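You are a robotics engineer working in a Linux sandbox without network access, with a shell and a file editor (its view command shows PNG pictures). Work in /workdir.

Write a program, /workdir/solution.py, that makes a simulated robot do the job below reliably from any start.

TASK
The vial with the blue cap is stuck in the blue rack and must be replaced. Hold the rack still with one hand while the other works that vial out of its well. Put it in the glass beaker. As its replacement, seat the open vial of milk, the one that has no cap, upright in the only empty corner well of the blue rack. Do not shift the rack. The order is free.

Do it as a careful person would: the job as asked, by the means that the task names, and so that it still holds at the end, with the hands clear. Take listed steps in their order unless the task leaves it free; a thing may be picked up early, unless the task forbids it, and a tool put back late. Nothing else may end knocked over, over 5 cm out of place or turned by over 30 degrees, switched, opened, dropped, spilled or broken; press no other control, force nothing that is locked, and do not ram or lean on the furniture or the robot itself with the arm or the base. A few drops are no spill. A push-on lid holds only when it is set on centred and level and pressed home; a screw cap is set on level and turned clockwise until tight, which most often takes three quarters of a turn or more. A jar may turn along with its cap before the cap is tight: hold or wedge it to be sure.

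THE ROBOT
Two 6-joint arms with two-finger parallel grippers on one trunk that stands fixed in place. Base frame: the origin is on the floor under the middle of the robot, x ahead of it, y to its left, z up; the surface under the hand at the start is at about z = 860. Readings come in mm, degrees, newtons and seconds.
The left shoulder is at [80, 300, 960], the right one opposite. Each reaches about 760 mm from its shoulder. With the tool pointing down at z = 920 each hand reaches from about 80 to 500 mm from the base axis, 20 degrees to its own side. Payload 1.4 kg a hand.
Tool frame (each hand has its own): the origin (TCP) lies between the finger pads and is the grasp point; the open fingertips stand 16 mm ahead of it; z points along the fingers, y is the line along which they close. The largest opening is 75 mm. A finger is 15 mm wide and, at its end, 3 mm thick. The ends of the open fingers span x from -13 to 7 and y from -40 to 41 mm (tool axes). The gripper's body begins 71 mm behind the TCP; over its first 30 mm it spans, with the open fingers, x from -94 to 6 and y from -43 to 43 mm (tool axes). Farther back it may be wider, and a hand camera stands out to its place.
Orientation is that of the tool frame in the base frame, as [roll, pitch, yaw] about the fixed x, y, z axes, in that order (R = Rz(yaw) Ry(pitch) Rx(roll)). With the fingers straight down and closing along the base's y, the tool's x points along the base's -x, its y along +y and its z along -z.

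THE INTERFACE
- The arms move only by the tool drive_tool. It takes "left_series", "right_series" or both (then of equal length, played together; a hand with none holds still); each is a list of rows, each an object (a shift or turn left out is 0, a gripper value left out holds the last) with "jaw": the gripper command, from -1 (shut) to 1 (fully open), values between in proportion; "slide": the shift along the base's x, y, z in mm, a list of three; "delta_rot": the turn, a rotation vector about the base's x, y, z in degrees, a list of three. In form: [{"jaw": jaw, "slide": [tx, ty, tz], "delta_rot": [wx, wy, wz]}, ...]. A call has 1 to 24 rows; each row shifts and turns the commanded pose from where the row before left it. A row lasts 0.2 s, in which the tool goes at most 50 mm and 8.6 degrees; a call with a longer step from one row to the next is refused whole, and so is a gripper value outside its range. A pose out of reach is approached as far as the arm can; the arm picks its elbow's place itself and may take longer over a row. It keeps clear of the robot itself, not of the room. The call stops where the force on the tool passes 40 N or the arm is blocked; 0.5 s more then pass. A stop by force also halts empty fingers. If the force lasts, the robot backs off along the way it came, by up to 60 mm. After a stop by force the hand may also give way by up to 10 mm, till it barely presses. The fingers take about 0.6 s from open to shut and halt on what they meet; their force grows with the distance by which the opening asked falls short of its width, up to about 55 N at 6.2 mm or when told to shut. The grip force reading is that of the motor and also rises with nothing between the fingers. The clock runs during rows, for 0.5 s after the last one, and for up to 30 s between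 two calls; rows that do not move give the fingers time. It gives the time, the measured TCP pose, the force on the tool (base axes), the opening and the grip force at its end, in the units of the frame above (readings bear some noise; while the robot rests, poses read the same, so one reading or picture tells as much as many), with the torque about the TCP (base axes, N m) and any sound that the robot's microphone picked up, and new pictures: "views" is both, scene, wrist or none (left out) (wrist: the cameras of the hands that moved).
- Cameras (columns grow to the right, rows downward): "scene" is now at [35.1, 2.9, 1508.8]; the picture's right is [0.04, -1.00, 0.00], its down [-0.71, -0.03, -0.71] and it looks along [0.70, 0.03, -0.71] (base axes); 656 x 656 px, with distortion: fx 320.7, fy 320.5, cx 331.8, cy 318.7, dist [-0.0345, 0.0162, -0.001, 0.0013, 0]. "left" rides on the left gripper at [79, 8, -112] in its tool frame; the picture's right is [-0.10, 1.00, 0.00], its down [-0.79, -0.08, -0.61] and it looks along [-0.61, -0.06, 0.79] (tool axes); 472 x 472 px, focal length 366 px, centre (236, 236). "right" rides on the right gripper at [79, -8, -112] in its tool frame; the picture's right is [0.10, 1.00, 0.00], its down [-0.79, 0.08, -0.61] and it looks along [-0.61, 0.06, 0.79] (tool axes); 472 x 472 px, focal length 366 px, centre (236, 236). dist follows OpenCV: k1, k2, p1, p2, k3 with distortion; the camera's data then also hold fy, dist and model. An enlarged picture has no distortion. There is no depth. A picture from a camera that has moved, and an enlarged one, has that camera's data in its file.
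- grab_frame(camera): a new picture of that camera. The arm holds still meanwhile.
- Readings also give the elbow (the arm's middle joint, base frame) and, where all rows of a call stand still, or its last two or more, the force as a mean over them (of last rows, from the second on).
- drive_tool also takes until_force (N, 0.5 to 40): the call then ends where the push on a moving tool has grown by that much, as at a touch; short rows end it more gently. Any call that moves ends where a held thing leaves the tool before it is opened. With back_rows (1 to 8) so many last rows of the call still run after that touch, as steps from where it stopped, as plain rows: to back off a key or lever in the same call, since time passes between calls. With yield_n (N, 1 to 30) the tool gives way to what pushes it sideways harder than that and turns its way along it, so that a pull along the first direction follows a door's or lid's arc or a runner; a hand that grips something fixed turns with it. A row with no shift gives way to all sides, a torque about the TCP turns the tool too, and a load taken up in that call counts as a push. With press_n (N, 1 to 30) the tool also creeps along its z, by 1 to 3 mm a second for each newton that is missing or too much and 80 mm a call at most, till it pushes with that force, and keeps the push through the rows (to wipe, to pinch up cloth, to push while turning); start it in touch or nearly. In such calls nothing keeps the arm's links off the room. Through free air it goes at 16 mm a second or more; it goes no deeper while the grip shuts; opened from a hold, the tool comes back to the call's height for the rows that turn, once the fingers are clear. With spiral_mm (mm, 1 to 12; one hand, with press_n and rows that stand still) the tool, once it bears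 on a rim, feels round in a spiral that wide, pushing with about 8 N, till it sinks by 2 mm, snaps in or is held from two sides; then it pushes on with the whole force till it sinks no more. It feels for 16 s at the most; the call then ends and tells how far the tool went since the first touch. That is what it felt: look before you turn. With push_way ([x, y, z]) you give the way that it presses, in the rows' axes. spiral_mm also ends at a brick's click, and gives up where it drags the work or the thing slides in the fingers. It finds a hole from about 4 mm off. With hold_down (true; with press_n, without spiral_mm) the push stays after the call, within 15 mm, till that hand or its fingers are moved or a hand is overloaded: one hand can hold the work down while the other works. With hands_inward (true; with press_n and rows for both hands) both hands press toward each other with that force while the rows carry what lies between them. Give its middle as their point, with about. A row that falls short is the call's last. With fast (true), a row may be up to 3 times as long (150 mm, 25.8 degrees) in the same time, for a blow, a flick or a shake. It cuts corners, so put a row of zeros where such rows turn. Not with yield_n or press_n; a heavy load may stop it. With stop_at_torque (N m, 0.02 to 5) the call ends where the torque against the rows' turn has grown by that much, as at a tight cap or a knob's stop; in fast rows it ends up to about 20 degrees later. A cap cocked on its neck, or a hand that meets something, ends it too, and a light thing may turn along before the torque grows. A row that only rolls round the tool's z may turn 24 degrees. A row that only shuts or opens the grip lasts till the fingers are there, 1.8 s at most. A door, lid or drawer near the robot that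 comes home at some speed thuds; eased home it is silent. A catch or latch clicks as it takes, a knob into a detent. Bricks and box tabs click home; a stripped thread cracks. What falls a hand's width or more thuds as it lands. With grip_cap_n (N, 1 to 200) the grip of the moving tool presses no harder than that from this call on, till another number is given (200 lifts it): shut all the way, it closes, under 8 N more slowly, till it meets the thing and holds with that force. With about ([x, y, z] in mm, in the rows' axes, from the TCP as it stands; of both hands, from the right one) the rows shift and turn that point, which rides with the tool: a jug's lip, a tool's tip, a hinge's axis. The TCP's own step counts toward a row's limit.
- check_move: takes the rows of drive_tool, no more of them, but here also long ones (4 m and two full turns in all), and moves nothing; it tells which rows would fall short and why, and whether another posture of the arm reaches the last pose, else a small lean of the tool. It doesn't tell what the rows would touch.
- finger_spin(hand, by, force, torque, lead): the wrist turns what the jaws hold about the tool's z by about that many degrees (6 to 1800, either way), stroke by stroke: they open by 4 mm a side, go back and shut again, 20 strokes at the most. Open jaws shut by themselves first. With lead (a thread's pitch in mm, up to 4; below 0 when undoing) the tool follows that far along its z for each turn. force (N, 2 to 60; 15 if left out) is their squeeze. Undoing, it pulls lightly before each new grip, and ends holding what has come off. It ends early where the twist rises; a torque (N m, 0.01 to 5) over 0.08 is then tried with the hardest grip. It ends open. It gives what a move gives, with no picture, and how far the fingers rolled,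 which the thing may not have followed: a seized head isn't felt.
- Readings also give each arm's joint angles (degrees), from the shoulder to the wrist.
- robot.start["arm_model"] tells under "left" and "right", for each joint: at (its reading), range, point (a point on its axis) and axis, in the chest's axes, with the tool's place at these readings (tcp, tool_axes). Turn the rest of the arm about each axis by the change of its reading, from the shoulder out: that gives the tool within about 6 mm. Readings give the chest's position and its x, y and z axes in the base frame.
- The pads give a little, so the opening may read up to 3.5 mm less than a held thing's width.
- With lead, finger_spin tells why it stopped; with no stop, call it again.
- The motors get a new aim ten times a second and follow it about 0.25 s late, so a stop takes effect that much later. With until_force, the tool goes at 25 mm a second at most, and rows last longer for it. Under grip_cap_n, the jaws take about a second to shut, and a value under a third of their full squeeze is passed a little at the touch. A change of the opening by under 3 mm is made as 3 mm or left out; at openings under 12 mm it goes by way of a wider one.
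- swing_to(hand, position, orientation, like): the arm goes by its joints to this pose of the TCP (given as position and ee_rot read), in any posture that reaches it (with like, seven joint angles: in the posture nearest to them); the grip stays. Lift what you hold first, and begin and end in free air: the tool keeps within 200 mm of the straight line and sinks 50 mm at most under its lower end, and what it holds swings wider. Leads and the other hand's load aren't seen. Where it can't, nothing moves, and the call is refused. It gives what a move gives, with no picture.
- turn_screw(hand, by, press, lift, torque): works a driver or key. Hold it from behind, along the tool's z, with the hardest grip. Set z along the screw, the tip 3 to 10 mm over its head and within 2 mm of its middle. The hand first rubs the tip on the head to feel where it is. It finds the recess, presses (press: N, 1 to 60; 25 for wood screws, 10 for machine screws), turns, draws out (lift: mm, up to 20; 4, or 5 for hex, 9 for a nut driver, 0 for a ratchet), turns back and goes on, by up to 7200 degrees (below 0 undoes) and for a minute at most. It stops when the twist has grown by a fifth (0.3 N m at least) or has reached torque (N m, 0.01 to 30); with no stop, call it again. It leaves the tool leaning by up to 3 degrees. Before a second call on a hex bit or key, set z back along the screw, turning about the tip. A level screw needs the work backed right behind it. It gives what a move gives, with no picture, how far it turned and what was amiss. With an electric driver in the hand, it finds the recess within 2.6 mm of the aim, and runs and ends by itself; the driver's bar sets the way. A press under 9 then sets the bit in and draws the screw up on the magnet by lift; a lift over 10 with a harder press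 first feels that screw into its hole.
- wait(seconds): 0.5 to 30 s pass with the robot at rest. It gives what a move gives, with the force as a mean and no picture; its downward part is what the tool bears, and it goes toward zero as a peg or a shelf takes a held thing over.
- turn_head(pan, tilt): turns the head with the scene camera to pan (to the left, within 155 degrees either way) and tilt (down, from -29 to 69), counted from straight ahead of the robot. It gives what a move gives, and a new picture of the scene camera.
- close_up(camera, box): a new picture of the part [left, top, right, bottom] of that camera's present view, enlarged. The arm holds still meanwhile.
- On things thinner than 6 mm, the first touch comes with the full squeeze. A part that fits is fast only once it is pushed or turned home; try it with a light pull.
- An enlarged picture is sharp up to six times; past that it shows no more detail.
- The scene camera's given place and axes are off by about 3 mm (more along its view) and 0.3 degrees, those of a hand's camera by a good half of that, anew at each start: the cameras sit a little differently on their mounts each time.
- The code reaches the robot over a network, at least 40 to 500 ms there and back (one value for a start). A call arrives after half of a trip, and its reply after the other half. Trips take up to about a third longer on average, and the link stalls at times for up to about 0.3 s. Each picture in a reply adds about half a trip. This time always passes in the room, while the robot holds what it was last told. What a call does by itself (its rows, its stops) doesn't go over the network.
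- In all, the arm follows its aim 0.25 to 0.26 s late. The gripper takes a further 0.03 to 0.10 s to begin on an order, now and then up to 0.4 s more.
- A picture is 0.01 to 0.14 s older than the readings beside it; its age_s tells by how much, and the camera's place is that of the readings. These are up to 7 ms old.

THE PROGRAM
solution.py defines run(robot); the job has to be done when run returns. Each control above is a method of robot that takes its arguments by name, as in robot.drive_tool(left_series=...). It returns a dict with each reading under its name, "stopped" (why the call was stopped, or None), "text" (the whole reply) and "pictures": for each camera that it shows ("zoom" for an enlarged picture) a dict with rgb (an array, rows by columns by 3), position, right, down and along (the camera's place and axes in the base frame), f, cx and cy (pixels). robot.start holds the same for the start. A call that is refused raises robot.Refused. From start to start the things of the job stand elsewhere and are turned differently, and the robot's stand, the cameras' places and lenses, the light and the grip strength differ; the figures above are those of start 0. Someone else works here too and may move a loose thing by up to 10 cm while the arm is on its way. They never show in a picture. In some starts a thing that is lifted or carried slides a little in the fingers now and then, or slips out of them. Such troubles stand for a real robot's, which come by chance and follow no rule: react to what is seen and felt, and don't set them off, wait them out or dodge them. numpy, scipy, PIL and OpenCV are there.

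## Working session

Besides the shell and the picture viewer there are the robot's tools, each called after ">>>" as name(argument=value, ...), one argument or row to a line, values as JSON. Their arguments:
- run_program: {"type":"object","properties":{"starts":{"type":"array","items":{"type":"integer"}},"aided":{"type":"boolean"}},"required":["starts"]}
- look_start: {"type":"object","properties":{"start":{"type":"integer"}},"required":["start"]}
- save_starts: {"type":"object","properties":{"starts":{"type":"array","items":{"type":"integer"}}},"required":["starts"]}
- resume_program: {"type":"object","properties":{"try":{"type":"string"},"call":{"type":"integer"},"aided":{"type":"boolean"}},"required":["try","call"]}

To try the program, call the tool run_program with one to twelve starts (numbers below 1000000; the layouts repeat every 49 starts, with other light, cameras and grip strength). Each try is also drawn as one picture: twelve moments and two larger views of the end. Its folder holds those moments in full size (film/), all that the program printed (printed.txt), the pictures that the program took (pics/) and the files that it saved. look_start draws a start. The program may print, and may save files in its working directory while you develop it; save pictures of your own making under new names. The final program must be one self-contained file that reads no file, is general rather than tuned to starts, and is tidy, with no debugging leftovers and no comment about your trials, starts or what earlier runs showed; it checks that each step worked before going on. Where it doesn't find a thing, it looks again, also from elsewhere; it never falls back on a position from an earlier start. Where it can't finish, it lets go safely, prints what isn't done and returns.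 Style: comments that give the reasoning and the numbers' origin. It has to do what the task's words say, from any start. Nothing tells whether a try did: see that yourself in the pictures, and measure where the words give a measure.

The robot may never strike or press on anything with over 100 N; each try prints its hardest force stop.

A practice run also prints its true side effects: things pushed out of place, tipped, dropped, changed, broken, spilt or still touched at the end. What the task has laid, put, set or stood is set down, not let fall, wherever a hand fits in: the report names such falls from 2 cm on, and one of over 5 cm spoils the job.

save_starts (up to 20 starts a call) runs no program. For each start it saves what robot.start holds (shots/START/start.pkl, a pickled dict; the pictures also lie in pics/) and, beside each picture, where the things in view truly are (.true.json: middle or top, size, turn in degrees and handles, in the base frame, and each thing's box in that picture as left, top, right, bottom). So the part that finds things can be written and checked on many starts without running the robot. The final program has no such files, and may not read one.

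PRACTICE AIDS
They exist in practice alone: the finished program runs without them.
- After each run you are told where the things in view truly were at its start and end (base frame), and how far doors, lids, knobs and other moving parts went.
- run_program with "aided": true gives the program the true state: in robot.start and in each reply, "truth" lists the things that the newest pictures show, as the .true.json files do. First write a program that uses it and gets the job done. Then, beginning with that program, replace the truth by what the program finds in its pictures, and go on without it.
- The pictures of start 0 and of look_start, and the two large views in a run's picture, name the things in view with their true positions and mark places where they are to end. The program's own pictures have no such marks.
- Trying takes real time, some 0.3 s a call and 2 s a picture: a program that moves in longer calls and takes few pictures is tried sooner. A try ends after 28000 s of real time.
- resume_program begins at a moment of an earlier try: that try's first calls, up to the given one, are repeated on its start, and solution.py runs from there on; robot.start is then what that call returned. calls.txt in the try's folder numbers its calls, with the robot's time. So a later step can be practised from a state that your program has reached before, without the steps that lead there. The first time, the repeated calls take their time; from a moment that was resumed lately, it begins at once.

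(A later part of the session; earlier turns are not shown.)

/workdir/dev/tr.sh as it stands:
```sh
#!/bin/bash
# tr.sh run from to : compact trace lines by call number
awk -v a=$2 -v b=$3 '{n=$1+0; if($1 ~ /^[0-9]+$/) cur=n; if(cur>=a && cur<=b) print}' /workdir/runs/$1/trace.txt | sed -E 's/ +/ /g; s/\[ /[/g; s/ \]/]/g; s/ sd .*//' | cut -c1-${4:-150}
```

```bash
cd /workdir; dev/tr.sh 036_start139 120 170 170; echo; cat runs/036_start139/printed.txt | tail -30; sed -n 130,140p runs/036_start139/calls.txt | cut -c1-400
```

```text
120 200.0 R back_off [655.6 -242.6 1069.8] lag [-1.2 0.6 4.4] [-0. -0.8 -0.2] F [-8 -1 -4] gap 44.9 0
121 204.7 R park [303. -481.6 1080.] lag [3.5 -0.8 0.1] [-0.5 0.1 0.6] F [3 -2 4] gap 44.9 0
122 head TRUE vial[681.1 -229.5 864.] t0 beaker[677.1 -230.5] vial[440.1 -145.5 860.] t0
123 head TRUE vial[681.1 -229.5 864.] t0 beaker[677.1 -230.5] vial[440.1 -145.5 860.] t0
 find_beaker [674.4 -233.1] 0.91
124 head TRUE vial[681.1 -229.5 864.] t0 beaker[677.1 -230.5] vial[440.1 -145.5 860.] t0
 find_cap [687.2 -235.1] 0.79
125 head TRUE vial[681.1 -229.5 864.] t0 beaker[677.1 -230.5] vial[440.1 -145.5 860.] t0
 find_milk [438. -145.8] 1.00
125> plan_routes L t50 a6 b68 s+0/+0 f16 c17
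127 213.6 L face [381.4 -76.1 983.1] lag [-0.8 3.9 -0.6] [0.5 0.3 0.5] F [-3 5 -2] gap 63.8 0
128 view face TRUE beaker[677.1 -230.5] vial[440.1 -145.5 860.] t0
128 fit milk [438.9 -151.8 865.6] moved [5.1 -3.3 5.6] lean [0. 0.7] 0.37 ERR [3.9 -4.6 5.6] tilt 0
129 217.0 L pick_up [423.5 -130.5 956.7] lag [-0.4 3.8 -0.] [0.3 0.1 0.3] F [1 2 0] gap 63.8 0
130 view pick_up TRUE beaker[677.1 -230.5] vial[440.1 -145.5 860.] t0
130 fit milk [441.2 -153.4 864.2] moved [2.8 0.7 -1.4] lean [-0.4 0.9] 0.39 ERR [6.5 -3.7 4.2] tilt 0
131 220.4 L pick_up [432.5 -141.1 940.4] lag [-0.3 4.8 -0.7] [0.5 0.2 0.4] F [-4 5 -1] gap 63.8 0
132 222.2 L pick_up [435.5 -146.8 936.5] lag [-0.5 4.1 0.4] [0.4 0.2 0.2] F [-4 5 0] gap 63.8 0
133 223.4 L pick_up [436.3 -147.1 933.9] lag [-0.8 5. 0.2] [0.5 0.3 0.2] F [-4 4 -1] gap 63.8 0
134 view pick_up TRUE beaker[677.1 -230.5] vial[440.1 -145.5 860.] t0
134 fit milk [441.1 -151.4 865.1] moved [-1.6 1.2 0.9] lean [-0.6 0.8] 0.33 ERR [4.7 -2.5 5.1] tilt 0
135 227.6 L grasp [438.2 -150.6 937.] lag [0.9 1.6 3.4] [-0.3 -0.3 0.4] F [0 0 1] gap 32.1 26
!! 136 STOPPED stopped in row 11 (left hand): the held thing left the tool; the commanded pose is now the measured one
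136 231.5 L raise_to [440. -149.3 1001.7] lag [0. 0. 0.] [0. 0. 0.] F [0 0 0] gap 0.0 6
Setback: the left hand was stopped: stopped in row 11 (left hand): the held thing left the tool; the commanded pose is now the measured one.
138 238.7 L park [302.9 480.9 1080.4] lag [3.4 0.2 0.5] [0.1 0. -0.3] F [2 1 3] gap 0.0 6
139 head TRUE beaker[677.1 -230.5] vial[464.1 -188.5 839.] t90
140 head TRUE beaker[677.1 -230.5] vial[464.1 -188.5 839.] t90
 find_beaker [674.3 -233.4] 0.91
141 head TRUE beaker[677.1 -230.5] vial[464.1 -188.5 839.] t90
 find_cap [687.3 -235.1] 0.79
142 head TRUE beaker[677.1 -230.5] vial[464.1 -188.5 839.] t90
 find_milk [744.3 -392.1] 0.66
143 head TRUE beaker[677.1 -230.5] vial[464.1 -188.5 839.] t90
 find_milk [681. 348.5] 0.64
145 head TRUE beaker[677.1 -230.5] vial[464.1 -188.5 839.] t90
 find_milk [753.4 -391.2] 0.65
147 head TRUE beaker[677.1 -230.5] vial[464.1 -188.5 839.] t90
 find_milk [680.2 342.9] 0.64
149 head TRUE beaker[677.1 -230.5] vial[464.1 -188.5 839.] t90
 find_milk [680. 348.2] 0.62
151 head TRUE beaker[677.1 -230.5] vial[464.1 -188.5 839.] t90
 find_milk [746.4 -391.6] 0.67
152 253.3 L searches [470.1 137.3 1143.2] lag [4.3 -0.4 4.] [-0.8 -1.4 0.3] F [2 0 3] gap 0.0 6
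153 view searches TRUE beaker[677.1 -230.5] vial[464.1 -188.5 839.] t90
154 259.2 L park [300. 479.7 1079.] lag [0.5 -0.9 -1.] [-0.1 0.4 -0.2] F [4 2 4] gap 0.0 6
 find_milk [690.8 -74.7] 0.38
155 264.4 R searches [467.1 -141. 1141.9] lag [25.4 7.1 15.6] [2.3 -6.6 0.1] F [-2 -2 -4] gap 44.9 0
156 view searches TRUE beaker[677.1 -230.5] vial[464.1 -188.5 839.] t90
157 270.5 R park [303.7 -481.5 1078.9] lag [4.3 -0.8 -1.2] [-0.2 0.9 1.] F [4 -1 3] gap 44.9 0
 find_milk [744.3 -148.2] 0.53
158> plan_routes R t65 a7 b66 s+0/+0 f16 c40
159 276.9 R face [619.7 -377. 983.] lag [-0.5 -2.3 1.8] [-0.4 0.2 -0.] F [0 -1 0] gap 63.8 0
160 view face TRUE beaker[677.1 -230.5] vial[464.1 -188.5 839.] t90
160 fit milk [791.1 -366.7 882.4] moved [40.8 30.9 22.4] lean [0. 0.] 0.31 ERR [348.6 -130.7 43.4] tilt 90
!! 161 STOPPED stopped in row 13 (right hand): the force on the tool passed its limit at 42 N (the readings are from after the stop); the commanded pose is now the measur
161 281.8 R pick_up [644.8 -379.4 978.2] lag [0. 0. 0.] [0. 0. 0.] F [2 0 2] gap 63.8 0
Setback: the right hand was stopped: stopped in row 13 (right hand): the force on the tool passed its limit at 42 N (the readings are from after the stop); the commanded 
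162 283.4 R back_off [666.3 -379.6 1017.] lag [18.8 0.4 23.3] [-0. -6.8 0.8] F [-13 2 -5] gap 63.8 0
!! 163 STOPPED stopped in row 7 (right hand): the force on the tool passed its limit at 40 N (the readings are from after the stop); the commanded pose is now the measure
163 285.3 R back_off [644.4 -376.7 1007.5] lag [0. 0. 0.] [0. 0. 0.] F [1 0 -3] gap 63.8 0
Setback: the right hand was stopped: stopped in row 7 (right hand): the force on the tool passed its limit at 40 N (the readings are from after the stop); the commanded p
164 290.4 R park [302.5 -480.7 1109.3] lag [1.8 0.8 30.6] [-1.9 -3.3 -0.2] F [3 -1 6] gap 63.8 0
165 head TRUE beaker[677.1 -230.5] vial[464.1 -188.5 839.] t90
166 head TRUE beaker[677.1 -230.5] vial[464.1 -188.5 839.] t90
 find_beaker [674.4 -233.3] 0.89
167 head TRUE beaker[677.1 -230.5] vial[464.1 -188.5 839.] t90
 find_cap [687.2 -235.] 0.80
168 head TRUE beaker[677.1 -230.5] vial[464.1 -188.5 839.] t90
 find_milk [737.5 -403.1] 0.68
169 head TRUE beaker[677.1 -230.5] vial[464.1 -188.5 839.] t90
 find_milk [742.1 -405.9] 0.63
170 head TRUE beaker[677.1 -230.5] vial[464.1 -188.5 839.] t90
 find_milk [682.1 349.7] 0.62

10> plan_routes L t48 a5 b80 s+0/+0 f0 c9 > R t50 a6 b80 s+0/+0 f16 c44
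10> plan_hold c32 [-138.    0.] t54.0
83> plan_routes R t50 a6 b80 s+0/+0 f16 c44
125> plan_routes L t50 a6 b68 s+0/+0 f16 c17
!! 136 STOPPED stopped in row 11 (left hand): the held thing left the tool; the commanded pose is now the measured one
Setback: the left hand was stopped: stopped in row 11 (left hand): the held thing left the tool; the commanded pose is now the measured one.
158> plan_routes R t65 a7 b66 s+0/+0 f16 c40
!! 161 STOPPED stopped in row 13 (right hand): the force on the tool passed its limit at 42 N (the readings are from after the stop); the commanded po
Setback: the right hand was stopped: stopped in row 13 (right hand): the force on the tool passed its limit at 42 N (the readings are from after the s
!! 163 STOPPED stopped in row 7 (right hand): the force on the tool passed its limit at 40 N (the readings are from after the stop); the commanded pos
Setback: the right hand was stopped: stopped in row 7 (right hand): the force on the tool passed its limit at 40 N (the readings are from after the st
185> plan_routes NONE
Setback: no hand can bring the vial of milk to its place.
206> plan_routes R t68 a7 b69 s+0/+0 f16 c45
Setback: the vial of milk is not where it was.
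232> plan_routes R t68 a7 b69 s-20/+0 f16 c61
Setback: the vial of milk is not where it was.
258> plan_routes R t71 a7 b72 s+20/+0 f14 c73
Setback: the vial of milk is not where it was.
286> plan_routes R t65 a7 b66 s+0/+0 f16 c89
Setback: the vial of milk is not where it was.
314> plan_routes NONE
Setback: no hand can bring the vial of milk to its place.
Not done: the vial of milk is not in the corner well.
130 218.0 s drive_tool
131 220.4 s drive_tool
132 222.2 s drive_tool
133 223.4 s drive_tool
134 224.4 s drive_tool
135 227.6 s drive_tool
136 231.5 s drive_tool
137 236.9 s drive_tool
138 238.7 s drive_tool
139 238.8 s close_up
140 239.2 s close_up
```

```bash
cd /workdir; dev/tr.sh 036_start145 122 180 170; ls runs/036_start145 runs/036_start145/film
```

```text
122 198.1 R back_off [584.4 -286.6 998.9] lag [-0.2 -1. -4.] [0.1 0.5 -0.4] F [-3 -1 -2] gap 45.0 0
123 200.1 R back_off [568.8 -286.7 1044.8] lag [0.5 -0.1 -10.6] [0.2 1.2 -0.3] F [0 -1 -2] gap 45.0 0
124 204.0 R park [304.7 -482.1 1080.9] lag [5.1 -1.6 0.9] [-0.2 -0. 0.2] F [4 -2 5] gap 45.0 0
125 head TRUE vial[591.5 -283.5 864.] t0 beaker[588.5 -285.5] vial[625.5 -169.5 860.] t0
126 head TRUE vial[591.5 -283.5 864.] t0 beaker[588.5 -285.5] vial[625.5 -169.5 860.] t0
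 find_beaker [584.8 -284.7] 0.95
127 head TRUE vial[591.5 -283.5 864.] t0 beaker[588.5 -285.5] vial[625.5 -169.5 860.] t0
 find_cap [595. -288.5] 0.92
128 head TRUE vial[591.5 -283.5 864.] t0 beaker[588.5 -285.5] vial[625.5 -169.5 860.] t0
 find_milk [625.9 -170.] 0.99
128> plan_routes R t56 a6 b71 s-10/+0 f16 c26
129 210.4 R face [499.4 -178.1 989.8] lag [-0.1 -1.6 3.] [0. 0.2 0.1] F [-1 -1 0] gap 64.1 0
130 view face TRUE vial[591.5 -283.5 864.] t0 beaker[588.5 -285.5] vial[625.5 -169.5 860.] t0
130 fit milk [626.9 -170.9 856.8] moved [1. -1. -3.2] lean [0. 0.] 0.45 ERR [1.4 -1.5 -3.2] tilt 0
131 214.2 R pick_up [599.6 -170.9 951.9] lag [-4. 1.2 1.] [0.2 0.7 -0.2] F [-8 -1 0] gap 64.1 0
132 view pick_up TRUE vial[591.5 -283.5 864.] t0 beaker[588.5 -285.5] vial[625.5 -169.5 860.] t0
132 fit milk [625.5 -171.3 858.5] moved [-1.4 -0.3 1.7] lean [-0. 0.3] 0.58 ERR [-0.1 -1.6 -1.5] tilt 0
133 217.7 R pick_up [611.8 -169.9 937.3] lag [-3.8 2.4 -0.] [-0. 0.6 -0.3] F [-5 -1 0] gap 64.1 0
134 219.6 R pick_up [617.4 -174. 932.7] lag [-2.8 -0.6 0.] [-0.2 0.4 -0.2] F [-5 -1 0] gap 64.1 0
135 220.8 R pick_up [617.7 -172.8 932.] lag [-3.5 -0.9 0.9] [-0.3 0.2 -0.2] F [-6 -1 1] gap 64.1 0
136 view pick_up TRUE vial[591.5 -283.5 864.] t0 beaker[588.5 -285.5] vial[625.5 -169.5 860.] t0
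136 fit milk [626.1 -169.7 858.1] moved [0.7 1.6 -0.4] lean [-0.3 0.3] 0.55 ERR [0.5 0. -1.9] tilt 0
137 223.8 R pick_up [619.9 -170.7 931.7] lag [-2.3 -0.7 2.1] [-0.4 -0. -0.] F [-6 -2 -1] gap 64.1 0
138 225.0 R pick_up [619.7 -170.2 930.8] lag [-2.3 -0.7 2.4] [-0.5 -0.1 0.2] F [-4 0 1] gap 64.1 0
139 227.4 R grasp [619.9 -169.6 930.1] lag [-2.1 -0.1 1.7] [-0.4 -0.1 0.1] F [-5 -2 0] gap 33.8 29
!! 140 STOPPED stopped in row 18 (right hand): the held thing left the tool; the commanded pose is now the measured one
140 232.7 R raise_to [625. -169.6 1039.6] lag [0. 0. 0.] [0. 0. 0.] F [-1 1 0] gap 0.0 40
Setback: the right hand was stopped: stopped in row 18 (right hand): the held thing left the tool; the commanded pose is now the measured one.
141 237.5 R park [302.9 -481.7 1080.8] lag [3.3 -1.2 0.7] [-0.5 -0.3 -0.] F [2 -1 3] gap 0.0 40
142 head TRUE vial[591.5 -283.5 864.] t0 beaker[588.5 -285.5] vial[653.5 -189.5 839.] t90
143 head TRUE vial[591.5 -283.5 864.] t0 beaker[588.5 -285.5] vial[653.5 -189.5 839.] t90
 find_beaker [584.7 -284.6] 0.98
144 head TRUE vial[591.5 -283.5 864.] t0 beaker[588.5 -285.5] vial[653.5 -189.5 839.] t90
 find_cap [594.8 -288.5] 0.91
145 head TRUE vial[591.5 -283.5 864.] t0 beaker[588.5 -285.5] vial[653.5 -189.5 839.] t90
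 find_milk [771.8 -427.8] 0.68
146 head TRUE vial[591.5 -283.5 864.] t0 beaker[588.5 -285.5] vial[653.5 -189.5 839.] t90
 find_milk [740.3 292.4] 0.58
148 head TRUE vial[591.5 -283.5 864.] t0 beaker[588.5 -285.5] vial[653.5 -189.5 839.] t90
 find_milk [777. -430.3] 0.70
150 head TRUE vial[591.5 -283.5 864.] t0 beaker[588.5 -285.5] vial[653.5 -189.5 839.] t90
 find_milk [705. 641.] 0.66
152 head TRUE vial[591.5 -283.5 864.] t0 beaker[588.5 -285.5] vial[653.5 -189.5 839.] t90
 find_milk [347. 175.] 0.56
154 head TRUE vial[591.5 -283.5 864.] t0 beaker[588.5 -285.5] vial[653.5 -189.5 839.] t90
 find_milk [776.8 -431.8] 0.69
155 252.0 L searches [482.6 132. 1143.5] lag [1.6 0.3 -3.7] [0.1 0. 0.2] F [3 -2 3] gap 59.8 0
156 view searches TRUE beaker[588.5 -285.5] vial[653.5 -189.5 839.] t90
157 257.7 L park [302. 480.1 1078.3] lag [2.4 -0.5 -1.7] [0.3 0.2 -0.4] F [2 0 1] gap 59.8 0
 find_milk [736.2 221.2] 0.38
158 262.9 R searches [485.8 -130.3 1147.4] lag [0.2 -0.3 -1.5] [0.1 0.2 -0.2] F [-2 -2 -3] gap 0.0 40
159 view searches TRUE beaker[588.5 -285.5] vial[653.5 -189.5 839.] t90
160 268.4 R park [301.1 -480.4 1080.2] lag [1.5 0.2 0.2] [0. 0.3 0.1] F [5 -2 4] gap 0.0 40
 find_milk [759.8 -12.5] 0.39
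161> plan_routes R t71 a7 b72 s+0/+0 f14 c52
162 274.9 R face [646.8 -408.5 989.7] lag [-4.7 -1. 1.9] [0.1 0.2 -0.] F [-12 3 -4] gap 64.1 0
163 view face TRUE beaker[588.5 -285.5] vial[653.5 -189.5 839.] t90
163 fit milk [791.2 -414.5 900.] moved [11.1 18. 40.] lean [0. 0.] 0.14 ERR [175.4 -197. 61.] tilt 90
164 278.4 R face [595.7 -397.6 1018.6] lag [3.2 -0.9 -4.3] [0. -0.1 0.1] F [8 -2 3] gap 64.1 0
165 view face TRUE beaker[588.5 -285.5] vial[653.5 -189.5 839.] t90
165 fit milk [802.4 -417.5 891.7] moved [22.7 17.1 31.7] lean [0.2 0.2] 0.19 ERR [187.4 -197.5 52.7] tilt 90
166 283.7 R pick_up [775.8 -414.5 991.] lag [0.2 -1.9 4.3] [-0. -0.5 0.4] F [5 -2 0] gap 64.1 0
167 285.2 R pick_up [778.7 -414.4 996.8] lag [3.4 -3.1 12.5] [-0.6 -2.4 0.1] F [-8 1 0] gap 64.1 0
168 287.0 R pick_up [775.9 -413.6 991.5] lag [3. -3.5 13.7] [-0.6 -2.3 -0.] F [0 0 1] gap 64.1 0
169 288.4 R pick_up [777.9 -414.2 999.] lag [5.5 -4.7 24.] [-1. -3.8 -0.4] F [3 -1 1] gap 64.1 0
170 290.4 R pick_up [776.9 -413.1 998.3] lag [6. -4.6 31.1] [-1.2 -4.6 -0.4] F [-6 1 1] gap 64.1 0
171 292.2 R pick_up [777.2 -413.3 998.2] lag [7.4 -5.2 38.3] [-1.5 -5.8 -0.6] F [1 0 4] gap 64.1 0
172 view pick_up TRUE beaker[588.5 -285.5] vial[653.5 -189.5 839.] t90
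172 fit milk [814.7 -407.4 913.1] moved [10.3 12.2 21.4] lean [0.2 0.] 0.31 ERR [198.5 -184.6 74.1] tilt 90
173 295.6 R pick_up [778.1 -412. 996.5] lag [7.9 -11.6 48.7] [-2.3 -7.2 -1.3] F [-11 0 2] gap 64.1 0
174 297.4 R pick_up [779.3 -410.8 996.9] lag [10.2 -17.1 60.1] [-2.9 -8.9 -2.] F [-3 -1 4] gap 64.1 1
175 299.2 R pick_up [779.3 -410.3 995.9] lag [12.5 -22.6 70.3] [-3.5 -10.3 -2.7] F [-7 -1 4] gap 64.1 1
!! 176 STOPPED stopped in row 6 (right hand): the arm was blocked (hand on something outside); the commanded pose is now the measured one
176 301.5 R pick_up [782.8 -411.4 1000.6] lag [0. 0. 0.] [0. 0. 0.] F [5 -1 0] gap 64.1 0
Setback: the right hand was stopped: stopped in row 6 (right hand): the arm was blocked (hand on something outside); the commanded pose is now the measured one.
177 306.8 R park [299.4 -479.7 1076.7] lag [-0.1 0.9 -3.1] [1.1 0.4 0.1] F [3 -2 2] gap 64.1 0
178 head TRUE beaker[588.5 -285.5] vial[653.5 -189.5 839.] t90
179 head TRUE beaker[588.5 -285.5] vial[653.5 -189.5 839.] t90
 find_beaker [584.7 -284.7] 0.98
180 head TRUE beaker[588.5 -285.5] vial[653.5 -189.5 839.] t90
 find_cap [594.9 -288.5] 0.91
runs/036_start145:
calls.txt
film
film.png
pics
printed.txt
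shots.pkl
solution.py
trace.txt

runs/036_start145/film:
00_0s.png
01_47s.png
02_130s.png
03_204s.png
04_270s.png
05_354s.png
06_365s.png
07_403s.png
08_414s.png
09_436s.png
10_462s.png
11_476s.png
```

```bash
cd /workdir; cat dev/x_pull.py; cat src/3_plan.py
```

```text
import numpy as np
np.set_printoptions(precision=2,suppress=True,linewidth=200)
H='left'
def show(r,tag=''):
    T=r.get('truth') or []; p=np.array(r[H+'_position'])
    o=[]
    for nm in('spare vial','vial cap','sample rack'):
        ts=[x for x in T if x['name']==nm and 'centre' in x]
        if ts:
            t=min(ts,key=lambda x:np.linalg.norm(np.subtract(x['centre'],p))); o.append('%s%s t%s y%s'%(nm[-4:],t['centre'],t.get('tilt'),t['yaw']))
    snd=[l for l in r['text'].splitlines() if 'heard' in l]
    print(tag,p,np.array(r[H+'_ee_rot']),'F',np.array(r[H+'_ft_force']),'M',np.array(r[H+'_moment']),r[H+'_finger_gap'],' '.join(o).replace('.0',''),snd)
def go(robot,rows,tag='',**k):
    r=robot.drive_tool(**{H+'_series':rows},views='wrist',**k); show(r,tag); return r
def run(robot):
    go(robot,[{},{},{}],'rest')
    for i in range(12): go(robot,[{'slide':[0,0,2.5]},{},{},{}],'up%d'%i)
def run(robot):
    go(robot,[{'jaw':-1},{},{},{},{},{},{}],'grip',grip_cap_n=12)
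    go(robot,[{'slide':[1,0,2.5]}]*4+[{}],'up')
    for i in range(10): go(robot,[{'slide':[0,0,3]},{},{},{}],'up%d'%i)
    for i in range(3): go(robot,[{'slide':[0,0,4]}]*4,'up%d'%i)
def run(robot):
    go(robot,[{'jaw':-1},{},{},{},{},{},{}],'grip',grip_cap_n=200)
    go(robot,[{'slide':[1,0,2.5]}]*4+[{}],'up')
    for i in range(8): go(robot,[{'slide':[0,0,3]},{},{},{}],'up%d'%i)
    for i in range(2): go(robot,[{'slide':[0,0,4]}]*4,'up%d'%i)
def run(robot):
    go(robot,[{'slide':[1,0,2.5]}]*4+[{}],'up')
    for i in range(8): go(robot,[{'slide':[0,0,3]},{},{},{}],'up%d'%i)
    for i in range(1): go(robot,[{'slide':[0,0,4]}]*4,'up%d'%i)
def show(r,tag=''):
    T=r.get('truth') or []; p=np.array(r[H+'_position'])
    o=[]
    for nm in('spare vial','vial cap','sample rack'):
        ts=[x for x in T if x['name']==nm and 'centre' in x]
        if ts:
            t=min(ts,key=lambda x:np.linalg.norm(np.subtract(x['centre'],p))); o.append('%s t%s y%s'%(t['centre'],t.get('tilt'),t['yaw']))
    snd=[l for l in r['text'].splitlines() if 'heard' in l]
    print(tag,p,'F',np.array(r[H+'_ft_force']),' '.join(o).replace('.0',''),snd)
    if snd: raise SystemExit
def run(robot):
  try:
    go(robot,[{'slide':[1,0,2.5]}]*2+[{}],'up')
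    for d in ([7,0],[0,6],[0,-6],[-5,0]):
        go(robot,[{'slide':[d[0]/3,d[1]/3,0]}]*3+[{}],'side%s'%d)
        for i in range(3): go(robot,[{'slide':[0,0,2.5]}]*4,'up%d'%i)
        go(robot,[{'slide':[-d[0]/12,-d[1]/12,-2.5]}]*12+[{'slide':[0,0,-2.5]}]*4+[{'slide':[0,0,2.5]}]*4,'down')
  except SystemExit: pass
def show(r,tag=''):
    T=r.get('truth') or []; p=np.array(r[H+'_position'])
    o=[]
    for nm in('spare vial','vial cap'):
        ts=[x for x in T if x['name']==nm and 'centre' in x]
        if ts:
            t=min(ts,key=lambda x:np.linalg.norm(np.subtract(x['centre'],p))); o.append('%s t%s'%(t['centre'],t.get('tilt')))
    snd=[l for l in r['text'].splitlines() if 'heard' in l]
    print(tag,p,r[H+'_ee_rot'][1],'F',np.array(r[H+'_ft_force']),' '.join(o).replace('.0',''),snd or '')
    if snd: raise SystemExit
def run(robot):
  try:
    for i in range(22): go(robot,[{'slide':[0,0,.25]}]*3+[{}]*3,'%d'%i)
  except SystemExit: pass
def show(r,tag=''):
    T=r.get('truth') or []; p=np.array(r[H+'_position'])
    o=[]
    for nm in('spare vial','vial cap'):
        ts=[x for x in T if x['name']==nm and 'centre' in x]
        if ts:
            t=min(ts,key=lambda x:np.linalg.norm(np.subtract(x['centre'],p))); o.append('%s t%s'%(t['centre'],t.get('tilt')))
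    snd=[l for l in r['text'].splitlines() if 'heard' in l]
    print(tag,p,r[H+'_ee_rot'][1],'F',np.array(r[H+'_ft_force']),' '.join(o).replace('.0',''),snd or '')
def run(robot):
    print({k:v for k,v in robot.start.items() if k not in('pictures','truth','arm_model')})
    go(robot,[{'slide':[0,0,2]}]*5,'up')
    go(robot,[{'slide':[2,-.8,0]}]*3,'side')
    go(robot,[{'slide':[0,0,-2.5]}]*6,'down')
    for i in range(9): go(robot,[{'slide':[0,0,-1.5]}]*4,'%d'%i)
    for i in range(7): go(robot,[{'slide':[0,0,3]}]*4,'up%d'%i)
def show(r,tag=''):
    T=r.get('truth') or []; p=np.array(r[H+'_position'])
    o=[]
    for nm in('spare vial','vial cap','sample rack'):
        ts=[x for x in T if x['name']==nm and 'centre' in x]
        if ts:
            t=min(ts,key=lambda x:np.linalg.norm(np.subtract(x['centre'],p))); o.append('%s t%s'%(t['centre'],t.get('tilt')))
    print(tag,p,r[H+'_ee_rot'][1],'F',np.array(r[H+'_ft_force']),round(r[H+'_grasp_force']),' '.join(o).replace('.0',''),r.get('heard') or '')
    if r.get('heard'): raise SystemExit
def run(robot):
  try:
    go(robot,[{'jaw':-1},{},{},{},{},{},{}],'grip',grip_cap_n=12)
    go(robot,[{'slide':[.3,0,2.5]}]*8+[{}],'up')
    for d in ([-1,.4],[.4,1],[-.4,-1],[1,-.4]):
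        for i in range(4): go(robot,[{'slide':[d[0],d[1],0]}]*4+[{}]*3,'%s %d'%(d,4*i+4))
        go(robot,[{'slide':[-2*d[0],-2*d[1],0]}]*8,'back')
  except SystemExit: pass
def show(r,tag=''):
    T=r.get('truth') or []; p=np.array(r[H+'_position'])
    o=[]
    for nm in('spare vial','vial cap'):
        ts=[x for x in T if x['name']==nm and 'centre' in x]
        if ts:
            t=min(ts,key=lambda x:np.linalg.norm(np.subtract(x['centre'],p))); o.append('%s t%s'%(t['centre'],t.get('tilt')))
    print(tag,p,r[H+'_ee_rot'][1],'F',np.array(r[H+'_ft_force']),' '.join(o).replace('.0',''),r.get('heard') or '',r['stopped'] or '')
def run(robot):
    go(robot,[{'slide':[0,0,2]}]*2,'up')
    go(robot,[{'slide':[.3,-.2,0]}]*3,'side')
    go(robot,[{'slide':[0,0,-2.5]}]*4,'down')
    for i in range(8): go(robot,[{'slide':[0,0,-1.5]}]*4,'%d'%i)
    for i in range(5): go(robot,[{'slide':[0,0,4]}]*4,'up%d'%i)
# ---------------------------------------------------------------------------------------------
# Planning: which hand, at what angle, by way of which place on the bench.
# ---------------------------------------------------------------------------------------------
CARRY_HEIGHT = CAP_TOP + 16         # of a carried vial's bottom: over the caps and the beaker
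REACH_SLACK = 4.0                   # kept in hand, since a stretched arm sags and reads wrong
OPEN_GAP = 64.0                     # 11 mm a side round a cap, and narrow beside the other hand
FALLS = (4, 9, 14, 16, 18, 22, 28, 35, 42)      # heights over the floor at which the fingers may let go
RELEASE_GAP = {"blue": 45.0, "milk": 41.0}      # barely open in the beaker, or the fingers would wedge in its rim
SWERVES = np.array([-45, -30, -20, -10, 0, 10, 20, 30, 45.0])   # heading, off the arm's own plane
TILTS = np.r_[12:40:4, 40:56:2, 56:85:3.0]

# A place where a vial can stand: its bottom's height there, the height of the rim round it, and
# how much sideways play there is for leaning the vial inside that rim.
Place = namedtuple("Place", "name xy floor mouth play")
# How a vial sits in the hand: fingers tilted against its axis, the axis that far ahead of the TCP,
# its bottom that far below it.
Grip = namedtuple("Grip", "tilt ahead below")
# One hand's trip with a vial; `fall` is how far above the floor the fingers will have to let go.
Trip = namedtuple("Trip", "hand grip source source_heading goal goal_heading fall cost")


def on_bench(name, xy):
    return Place(name, np.array(xy[:2]), BENCH, BENCH, 0.0)


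class World:
    """What is known of the bench, and how far a hand would stay from it all."""

    def __init__(self):
        self.rack_xy, self.rack_yaw, self.contents = None, None, None
        self.edge, self.spots = None, None      # the bench's front edge; bare places on it
        self.standing = {}                      # where the beaker and vials on the bench stand
        self.setbacks = []                      # hand, point and heading of each visit that failed

    def from_rack(self, uv):
        return self.rack_xy + np.asarray(uv) @ turn(2, self.rack_yaw)[:2, :2].T

    def to_rack(self, xy):
        return (np.asarray(xy)[..., :2] - self.rack_xy) @ turn(2, self.rack_yaw)[:2, :2]

    def off_rack(self, xy):
        d = np.abs(self.to_rack(xy)) - RACK_HALF
        return length(np.maximum(d, 0)) + np.minimum(d.max(-1), 0)

    def well(self, index):
        return Place(index, self.from_rack(WELLS[index]), WELL_FLOOR, RACK_TOP, 2.2)

    def beaker(self, xy=None):
        """The beaker as a place; with xy, after noting that it stands there."""
        if xy is not None:
            self.standing["beaker"] = xy
        return Place("beaker", self.standing["beaker"], BEAKER_FLOOR, BEAKER_RIM, 12.0)

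    def clearance(self, centres, radii, skip=()):
        """Least gap between balls and the things, less 2 mm for the fingers and 4 for the rest."""
        posts = [(k, self.from_rack(WELLS[k]), CAP_R, CAP_TOP) for k in np.nonzero(self.contents)[0]]
        posts += [("peg", xy, 3.0, PEG_TOP) for xy in self.from_rack(PEGS)]
        posts += [(name, xy, BEAKER_R, BEAKER_RIM) if name == "beaker" else (name, xy, CAP_R, BENCH + CAPPED_H)
                  for name, xy in self.standing.items()]
        reserve = np.broadcast_to(radii + np.clip(radii / 2, 2, 4), centres.shape[:-1])
        gaps = centres[..., 2] - CAP_TOP - reserve
        low = gaps < 30
        xy, z = centres[low][:, :2], centres[low][:, 2]

        def outside(sideways, above):
            return np.hypot(np.maximum(sideways, 0), np.maximum(above, 0)) + np.minimum(np.maximum(sideways, above), 0)

        nearest = np.minimum(z - BENCH, outside(self.off_rack(xy), z - RACK_TOP))
        for name, centre, radius, top in posts:
            sideways = np.hypot(xy[:, 0] - centre[0], xy[:, 1] - centre[1]) - radius
            if name == "beaker":                # a wall 2 mm thick: fingertips may dip inside
                nearest = np.minimum(nearest, outside(np.abs(sideways + 0.5) - 1, z - top))
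            elif name not in skip:
                nearest = np.minimum(nearest, outside(sideways, z - top))
        gaps[low] = nearest - reserve[low]
        return np.minimum(gaps.min(-1), 30)

    def hidden(self, eyes, points, skip=()):
        """For each eye, which points lie behind the rack or a vial."""
        eyes = eyes[..., None, None, :]
        along = eyes + np.linspace(0.15, 0.85, 8)[:, None] * (points[:, None] - eyes)
        return self.clearance(along, np.zeros(1), skip) < 0

    def strain(self, hand, p, R, gap, skip=()):
        """A cost for tool poses: infinite if out of reach or touching, high if nearly so."""
        joints, slack = joints_for(hand, p, R)
        cost = np.full(slack.shape, np.inf)
        ok = slack >= REACH_SLACK - 0.01
        clear = self.clearance(*arm_balls(hand, joints[ok], gap), skip)
        cost[ok] = np.where(clear < 0, np.inf, 25 * np.exp(-np.abs(clear) / 5) + 25 * np.exp(-slack[ok] / 12))
        return cost


def holding_pose(grip, bottom, heading, lean=0.0):
    """The tool pose that has the vial's bottom at a point, its top leaning back toward the hand."""
    offset = apply(turn(2, heading) @ turn(1, -np.asarray(lean)), vec(grip.ahead, 0, -np.asarray(grip.below)))
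    return bottom - offset, tool_axes(heading, grip.tilt + lean)


def lean_needed(hand, grip, place, heading, z, lost=0.0):
    """The least lean that brings a vial over a place within reach, and the most that fits there."""
    depth = place.mouth - np.asarray(z, float)
    at_mouth = 12.0 if place.play else 0.0
    allowed = np.where(depth > 0, np.minimum(np.degrees(np.arctan(place.play / np.clip(depth, 1, VIAL_H))), at_mouth),
                       np.minimum(at_mouth - 0.5 * depth, 28))
    bottom = at_height(place.xy, z)
    lean = np.zeros(np.broadcast(grip.tilt, heading, z).shape)
    for _ in range(4):      # each degree of lean wins about 3.5 mm of reach
        slack = joints_for(hand, *holding_pose(grip, bottom, heading, lean))[1]
        lean = np.clip(lean + (REACH_SLACK + 8 + lost - slack) / 3.5, 0, allowed)
    return lean


def backed_off(p, R, distance, slope=0.6):
    """A pose drawn back from a vial: along the fingers, but by no more than a share of the way back."""
    way = -R[..., 2] * [1, 1, 0]
    way = way * np.minimum(1, slope / np.maximum(length(way), 1e-6))[..., None]
    return p + np.asarray(distance)[..., None] * at_height(way, np.sqrt(1 - length(way) ** 2)), R


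def visit_costs(world, hand, grips, place, falls, gap):
    """For each grip: the best cost, heading and fall for taking or leaving a vial at a place."""
    grip = Grip(*(np.asarray(g)[:, None, None] for g in grips))
    headings = bearing(hand, place.xy) + SWERVES
    heading, skip = headings[:, None], (place.name,)
    falls = np.array(falls, float)
    z = np.concatenate([place.floor + falls, [place.mouth - 12, place.mouth + 6] if place.play else [], [CARRY_HEIGHT]])
    lean = lean_needed(hand, grip, place, heading, z)
    p, R = holding_pose(grip, at_height(place.xy, z), heading, lean)
    n = len(falls)
    low = world.strain(hand, p[:, :, :n], R[:, :, :n], gap, skip)
    way_out = world.strain(hand, *backed_off(p[:, :, :n], R[:, :, :n], 25.0), gap, skip)
    high = world.strain(hand, p[:, :, n:], R[:, :, n:], 2 * CAP_R, skip) + lean[:, :, n:] * np.where(z[n:] < place.mouth + 7, 1.0, 0.1)
    # A fall under 20 mm counts as setting down; beyond that it is only a last resort.
    drop = 0.4 * falls + 4 * (falls > 17) + 25 * (falls > 19)
    cost = low + way_out / 4 + lean[:, :, :n] + high.max(-1, keepdims=True) + drop + 0.12 * np.abs(SWERVES)[:, None]
    if not place.play:      # on the bench, the hand has only its camera's sight of the vial to go by
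        outline = at_height(place.xy + circle(6, VIAL_R + 6), BENCH + 15)
        usable = np.isfinite(cost)
        cost[usable] += 90 * world.hidden((p + R @ CAMERA)[:, :, :n][usable], outline, skip).mean(-1)
    for tried_hand, xy, tried_heading in world.setbacks:
        cost += (tried_hand == hand and length(xy - place.xy) < 15) * (10 + 15 * (np.abs(heading - tried_heading) < 12))
    cost = cost.reshape(len(cost), -1)
    best = cost.argmin(1)
    return cost.min(1), headings[best // n], falls[best % n]


def grip_choices(vial):
    """Grips worth trying, each with a cost for being less sure than a deep, centred one."""
    overlaps, height = ((12, 15), CAPPED_H) if vial == "blue" else ((15, 19, 23, 27), VIAL_H)
    tilt, extra, overlap = (g.ravel() for g in np.meshgrid(TILTS, (0, 4.0), overlaps))
    grips = Grip(tilt, 8 * np.sin(np.radians(tilt)) + extra, height - overlap + tip_depth(tilt))
    # Past 48 degrees the hand's camera no longer sees the vial's bottom and what is under it.
    return grips, extra + 0.6 * (max(overlaps) - overlap) + 3 * np.maximum(15 - overlap, 0) + 0.1 * np.abs(tilt - 30) + 0.7 * np.maximum(tilt - 48, 0)


def plan_routes(world, vial, source, goal, held=None):
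    """All ways to bring a vial to its goal, cheapest first: one trip, or two by way of the bench.

    For a vial that is in a hand already, held is that hand and its grip, and there is no source.
    """
    def first(hand):
        if held:
            return Grip(*(np.array([g]) for g in held[1])), np.zeros(1), [None]
        cost, heading, _ = visit_costs(world, hand, grips, source, [0], OPEN_GAP)
        return grips, grip_cost + cost, heading

    def last(hand, some_grips):
        return visit_costs(world, hand, some_grips, goal, FALLS, RELEASE_GAP[vial])

    def best_trip(hand, some_grips, start, take, end, leave):
        cost = take[0] + leave[0]
        k = cost.argmin()
        return Trip(hand, Grip(*(g[k] for g in some_grips)), start, take[1][k], end, leave[1][k], leave[2][k], cost[k])

    def shortlist(some_grips, cost, *more):
        """The best grip of each tilt, so that few need to be tried at the many bare places."""
        picks = [min(np.nonzero(some_grips.tilt == t)[0], key=cost.__getitem__) for t in np.unique(some_grips.tilt)]
        picks = np.array([k for k in picks if cost[k] < cost.min() + 25], int)
        return Grip(*(g[picks] for g in some_grips)), [np.asarray(c)[picks] for c in (cost, *more)]

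    grips, grip_cost = grip_choices(vial)
    takes = {hand: first(hand) for hand in ([held[0]] if held else SIDE)}
    routes = [[best_trip(hand, some, source, take, goal, last(hand, some))] for hand, (some, *take) in takes.items()]
    if min(map(route_cost, routes)) > 70:       # a second trip never costs less than this
        givers = {hand: shortlist(*take) for hand, take in takes.items() if np.isfinite(take[1].min())}
        leaves = {hand: last(hand, grips) for hand in SIDE}
        takers = {hand: shortlist(grips, grip_cost + leave[0], *leave[1:]) for hand, leave in leaves.items() if np.isfinite(leave[0].min())}
        for xy in free_spots(world, vial) if givers and takers else ():
            spot = on_bench(vial, xy)
            there = [best_trip(hand, some, source, take, spot, visit_costs(world, hand, some, spot, [0], WIDTH[vial] + 12))
                     for hand, (some, take) in givers.items()]
            onward = [best_trip(hand, some, spot, visit_costs(world, hand, some, spot, [0], OPEN_GAP), goal, leave)
                      for hand, (some, leave) in takers.items()]
            routes += [[trip, min(onward, key=lambda t: t.cost)] for trip in there]
    return sorted((r for r in routes if np.isfinite(route_cost(r))), key=route_cost)


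def route_cost(route):
    return sum(trip.cost + 15 for trip in route)


def plan_put_down(world, vial, hand, grip):
    """The place on the bench, and the heading, at which a hand can best stand the vial it holds."""
    grips = Grip(*(np.array([g]) for g in grip))
    options = [(visit_costs(world, hand, grips, on_bench(vial, xy), [0], WIDTH[vial] + 12), xy) for xy in free_spots(world, vial)]
    (_, heading, _), xy = min(options, key=lambda option: option[0][0][0])
    return on_bench(vial, xy), heading[0]


def free_spots(world, vial):
    """Bare places with room round them, those best in reach of both hands first."""
    spots = world.spots[world.off_rack(world.spots) > 45]
    for name, xy in world.standing.items():
        if name != vial:
            spots = spots[length(spots - xy) > (85 if name == "beaker" else 70)]
    stretch = np.maximum(*(length(spots - shoulder(hand)[:2]) for hand in SIDE))
    chosen = []
    for xy in spots[np.argsort(stretch)]:
        if all(length(xy - c) > 28 for c in chosen):
            chosen.append(xy)
    return chosen[:20]


def pressing_pose(xy, heading, tilt, above=0.0):
    """The tool pose that has the shut fingers' lowest corner over a point of the rack's top."""
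    R = tool_axes(heading, tilt)
    return at_height(xy, RACK_TOP + above) - apply(R, [7, 0, 16.0]), R


def plan_hold(world, trip):
    """Where the other hand presses on the rack during a trip's pull: (cost, point, heading, tilt)."""
    hand = OTHER[trip.hand]
    # The flats between four wells, 24 mm across. Where the rack overhangs the bench's edge, a push
    # outside the feet that stand on the bench would tip it. Its middle is always safe: it stands.
    flats = world.from_rack([[i * PITCH, j * PITCH] for i in range(-3, 4) for j in (-1, 0, 1)])
    feet = world.from_rack(FEET)
    support = cv2.convexHull(np.vstack([feet[feet[:, 0] > world.edge + 4], world.rack_xy + circle(4, 3.0)]).astype(np.float32))
    flats = flats[[cv2.pointPolygonTest(support, tuple(xy), True) > 0 for xy in flats]]
    k, swerve, tilt = (g.ravel() for g in np.meshgrid(np.arange(len(flats)), SWERVES, TILTS))
    xy = flats[k]
    heading = bearing(hand, xy) + swerve
    p, R = pressing_pose(xy, heading, tilt, 7.0)
    cost = world.strain(hand, p, R, 0.0) + world.strain(hand, p + 45 * UP, R, 0.0) / 2
    cost += 0.15 * tilt + 0.6 * np.maximum(tilt - 48, 0) + 0.2 * np.abs(swerve) + 0.06 * length(xy - trip.source.xy)
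    picks = np.argsort(cost)[:min(400, np.isfinite(cost).sum())]
    if not len(picks):
        return np.inf, None, None, None

    z = np.array([WELL_FLOOR, WELL_FLOOR + 30, RACK_TOP, CARRY_HEIGHT])
    lean = lean_needed(trip.hand, trip.grip, trip.source, trip.source_heading, z)
    pull = holding_pose(trip.grip, at_height(trip.source.xy, z), trip.source_heading, lean)
    theirs, their_radii = arm_balls(trip.hand, joints_for(trip.hand, *pull)[0], OPEN_GAP)
    ours, our_radii = arm_balls(hand, joints_for(hand, p[picks], R[picks])[0], 0.0)
    apart = np.min([(length(ours[:, :, None] - balls) - our_radii[:, None] - their_radii).min((1, 2)) for balls in theirs], 0)
    cost = cost[picks] + np.where(apart < 15, np.inf, 90 * np.exp(-np.abs(apart) / 14))
    best = picks[cost.argmin()]
    return cost.min(), xy[best], heading[best], tilt[best]
```

```bash
cd /workdir; cat src/1_geometry.py; grep -l "held thing left" runs/*/printed.txt runs/*/trace.txt 2>/dev/null; grep -h "held thing left" runs/*/trace.txt | grep '!!' | cut -c1-90
```

```text
"""Swap the stuck blue-capped vial in the blue rack for the open vial of milk.

The head camera finds the things. The arms' readings are off by millimetres and degrees, so each
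hand learns its own error by looking at the rack's grid of wells, and looks again at whatever it is
about to touch. A small planner picks hands and finger angles that reach and stay clear; where one
hand cannot reach both ends of a trip, the vial is stood on the bench for the other hand to take.
Lengths are in mm and angles in degrees, in the base frame, unless said otherwise.
"""
import contextlib
import copy
from collections import namedtuple

import cv2
import numpy as np
from scipy.ndimage import uniform_filter1d
from scipy.spatial.transform import Rotation

# ---------------------------------------------------------------------------------------------
# The things. Sizes are measured on the things themselves; where they stand is always looked up.
# ---------------------------------------------------------------------------------------------
BENCH = 860.0                       # height of the bench top, as the task gives it
RACK_TOP, WELL_FLOOR = BENCH + 81, BENCH + 25
RACK_HALF = np.array([194.0, 99.0])
PEG_TOP = RACK_TOP + 5              # stacking pegs at the corners and the middle of the long sides
PEGS = np.array([[u, v] for u in (-183, 0, 183) for v in (-89, 89)], float)
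FEET = np.array([[u, v] for u in (-186, -156, -20, 20, 156, 186) for v in (-86, 86)], float)   # their ends
PITCH, WELL_R, CHAMFER = 46.0, 19.0, 1.5
WELLS = np.array([[(i - 3.5) * PITCH, (j - 1.5) * PITCH] for i in range(8) for j in range(4)])
CORNERS = (0, 3, 28, 31)            # indices into WELLS
EMPTY, WHITE, BLUE, MILK = range(4)  # what a well holds
VIAL_R, VIAL_H = 17.5, 76.0
CAP_R, CAP_H, CAPPED_H = 21.0, 14.0, 80.0
CAP_TOP = WELL_FLOOR + CAPPED_H
WIDTH = {"blue": 2 * CAP_R, "milk": 2 * VIAL_R}     # of the two vials, where they are gripped
BEAKER_R, BEAKER_RIM, BEAKER_FLOOR = 35.0, BENCH + 95, BENCH + 3

# ---------------------------------------------------------------------------------------------
# The arms: link lengths from robot.start["arm_model"], outlines from the task and the cameras.
# Joints here are: swing, shoulder (0 = up), elbow (0 = straight), wrist pitch, wrist yaw, roll.
# ---------------------------------------------------------------------------------------------
SIDE = {"left": 1, "right": -1}
OTHER = {"left": "right", "right": "left"}
SHOULDER_OUT, UPPER_ARM, FOREARM, WRIST = 20.0, 264.0, 252.2, 74.0
WRIST_TO_TCP = np.array([43.9, 0.0, 166.4])     # tool axes
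JOINT_LOW = np.array([-140, -80, 0, -66, -80, -110.0])   # the stops, less 8 degrees to spare
JOINT_HIGH = np.array([140, 110, 150, 94, 80, 110.0])
JOINT_STIFFNESS = np.array([80, 80, 80, 10, 10, 10.0])   # N m per radian, measured
CAMERA = np.array([79.0, 0.0, -112.0])          # a hand's camera in tool axes, as the task gives it
FULL_GAP = 75.0
UP = np.array([0.0, 0.0, 1.0])

# Balls (x, y, z, radius) that cover the hand, in tool axes. A finger's y counts from its pad.
FINGER_BALLS = np.array([[6, 2, 15, 1], [-4.5, 1.5, 14.5, 1.5], [6, 3.3, 9, 1], [6, 4.3, 4, 1], [6, 5.2, -1, 1],
                         [6, 6.2, -6, 1], [-17, 3, 0, 3], [3, 4.5, -12, 4], [2, 5, -20, 5], [-33, 5, -20, 5],
                         [-1, 8, -38, 8], [-52, 8, -42, 8], [-5, 12, -58, 12], [-45, 12, -58, 12],
                         [-85, 12, -58, 12]], float)
BODY_BALLS = np.array([[x, y, -77, 13] for x in (-7, -44, -81) for y in (-40, 0, 40)]
                      + [[-44, 0, z, 30] for z in (-110, -140, -170)] + [[-100, 0, -166, 32]]
                      + [[50, 0, -123, 6], [87, 0, -122, 14]], float)      # ends with the camera
ARM_BALL_R = 38.0


def turn(axis, degrees):
    """Rotation matrices about base axis 0, 1 or 2, for any array of angles."""
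    a = np.radians(degrees)
    R = np.zeros(np.shape(a) + (3, 3))
    i, j = (axis + 1) % 3, (axis + 2) % 3
    R[..., axis, axis] = 1
    R[..., i, i] = R[..., j, j] = np.cos(a)
    R[..., j, i], R[..., i, j] = np.sin(a), -np.sin(a)
    return R


def from_rotvec(degrees):
    return Rotation.from_rotvec(degrees, degrees=True).as_matrix()


def to_rotvec(R):
    return Rotation.from_matrix(R).as_rotvec(degrees=True)


def vec(*parts):
    """Stack scalars or arrays into vectors along a new last axis."""
    return np.stack(np.broadcast_arrays(*parts), -1).astype(float)


def apply(R, v):
    return (R @ np.asarray(v)[..., None])[..., 0]


def length(v):
    return np.sqrt((np.asarray(v) ** 2).sum(-1))


def at_height(xy, z):
    xy = np.asarray(xy)
    return vec(xy[..., 0], xy[..., 1], z)


def circle(n, radius=1.0):
    a = np.arange(n) * 2 * np.pi / n
    return radius * vec(np.cos(a), np.sin(a))


def tool_axes(heading, tilt):
    """Fingers tilted from straight down toward a heading, closing along a level line."""
    return turn(2, heading) @ turn(1, 180.0 - np.asarray(tilt))


def shoulder(hand):
    return np.array([60.0, 300.0 * SIDE[hand], 960.0])


def bearing(hand, point):
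    d = np.asarray(point)[..., :2] - shoulder(hand)[:2]
    return np.degrees(np.arctan2(d[..., 1], d[..., 0]))


def joints_for(hand, p, R):
    """Joint angles for tool poses, and how many mm of reach are left (below 0: out of reach)."""
    wrist = p - apply(R, WRIST_TO_TCP) - shoulder(hand)
    swing = np.degrees(np.arctan2(wrist[..., 1], wrist[..., 0]))
    local = turn(2, -swing) @ R
    pitch = np.arctan2(local[..., 0, 2], local[..., 2, 2]) % (2 * np.pi)
    yaw = np.degrees(np.arcsin(np.clip(local[..., 1, 2], -1, 1)))
    roll = np.degrees(np.arctan2(local[..., 1, 0], local[..., 1, 1]))
    out = length(wrist[..., :2]) - SHOULDER_OUT - WRIST * np.sin(pitch)
    up = wrist[..., 2] - WRIST * np.cos(pitch)
    span = np.hypot(out, up)
    elbow = np.arccos(np.clip((span**2 - UPPER_ARM**2 - FOREARM**2) / (2 * UPPER_ARM * FOREARM), -1, 1))
    lift = np.arctan2(out, up) - np.arctan2(FOREARM * np.sin(elbow), UPPER_ARM + FOREARM * np.cos(elbow))
    joints = vec(swing, np.degrees(lift), np.degrees(elbow), np.degrees(pitch - lift - elbow), yaw, roll)
    spare = np.minimum(joints - JOINT_LOW, JOINT_HIGH - joints)[..., [0, 1, 3, 4, 5]].min(-1)
    slack = UPPER_ARM + FOREARM - span
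    return joints, np.where(spare < 0, np.minimum(slack, spare), slack)


def chain(hand, joints):
    """Elbow, wrist pitch joint, TCP and tool axes for joint angles."""
    swing, lift, elbow, pitch, yaw, roll = np.moveaxis(joints, -1, 0)
    plane = turn(2, swing)
    points = [shoulder(hand) + SHOULDER_OUT * plane[..., 0]]
    for link, angle in ((UPPER_ARM, lift), (FOREARM, lift + elbow), (WRIST, lift + elbow + pitch)):
        R = plane @ turn(1, angle)
        points.append(points[-1] + link * R[..., 2])
    R = R @ turn(0, -yaw) @ turn(2, roll)
    return points[1], points[2], points[3] + apply(R, WRIST_TO_TCP), R


def pose_at(hand, joints):
    return chain(hand, joints)[2:]


def jacobian(hand, joints):
    """Shift (mm) and turn (degrees) of the tool for one degree at each joint."""
    p, R = pose_at(hand, joints)
    moved, turned = pose_at(hand, joints + 0.01 * np.eye(6))
    return np.hstack([moved - p, to_rotvec(turned @ R.T)]).T / 0.01


def arm_balls(hand, joints, gap):
    """Centres and radii of the balls that cover fingers, hand, camera and forearm."""
    elbow, wrist, p, R = chain(hand, joints)
    finger = FINGER_BALLS + [0, gap / 2, 0, 0]
    balls = np.vstack([finger, finger * [1, -1, 1, 1], BODY_BALLS])
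    balls[-1, 1] = 8 * SIDE[hand]
    arm = np.stack([wrist + share * (elbow - wrist) for share in (0, 0.25, 0.5)], -2)
    centres = p[..., None, :] + balls[:, :3] @ np.swapaxes(R, -1, -2)
    return np.concatenate([centres, arm], -2), np.append(balls[:, 3], [ARM_BALL_R] * 3)


def tip_depth(tilt):
    """How far the fingers' lowest corner hangs below the TCP."""
    return 16 * np.cos(np.radians(tilt)) + 7 * np.sin(np.radians(tilt))


runs/018_start5/printed.txt
runs/024_start92/printed.txt
runs/036_start139/printed.txt
runs/036_start145/printed.txt
runs/018_start5/trace.txt
runs/024_start92/trace.txt
runs/036_start139/trace.txt
runs/036_start145/trace.txt
!! 127 STOPPED stopped in row 5 (left hand): the held thing left the tool; the commanded p
!! 124 STOPPED stopped in row 7 (left hand): the held thing left the tool; the commanded p
!! 136 STOPPED stopped in row 11 (left hand): the held thing left the tool; the commanded 
!! 140 STOPPED stopped in row 18 (right hand): the held thing left the tool; the commanded
```

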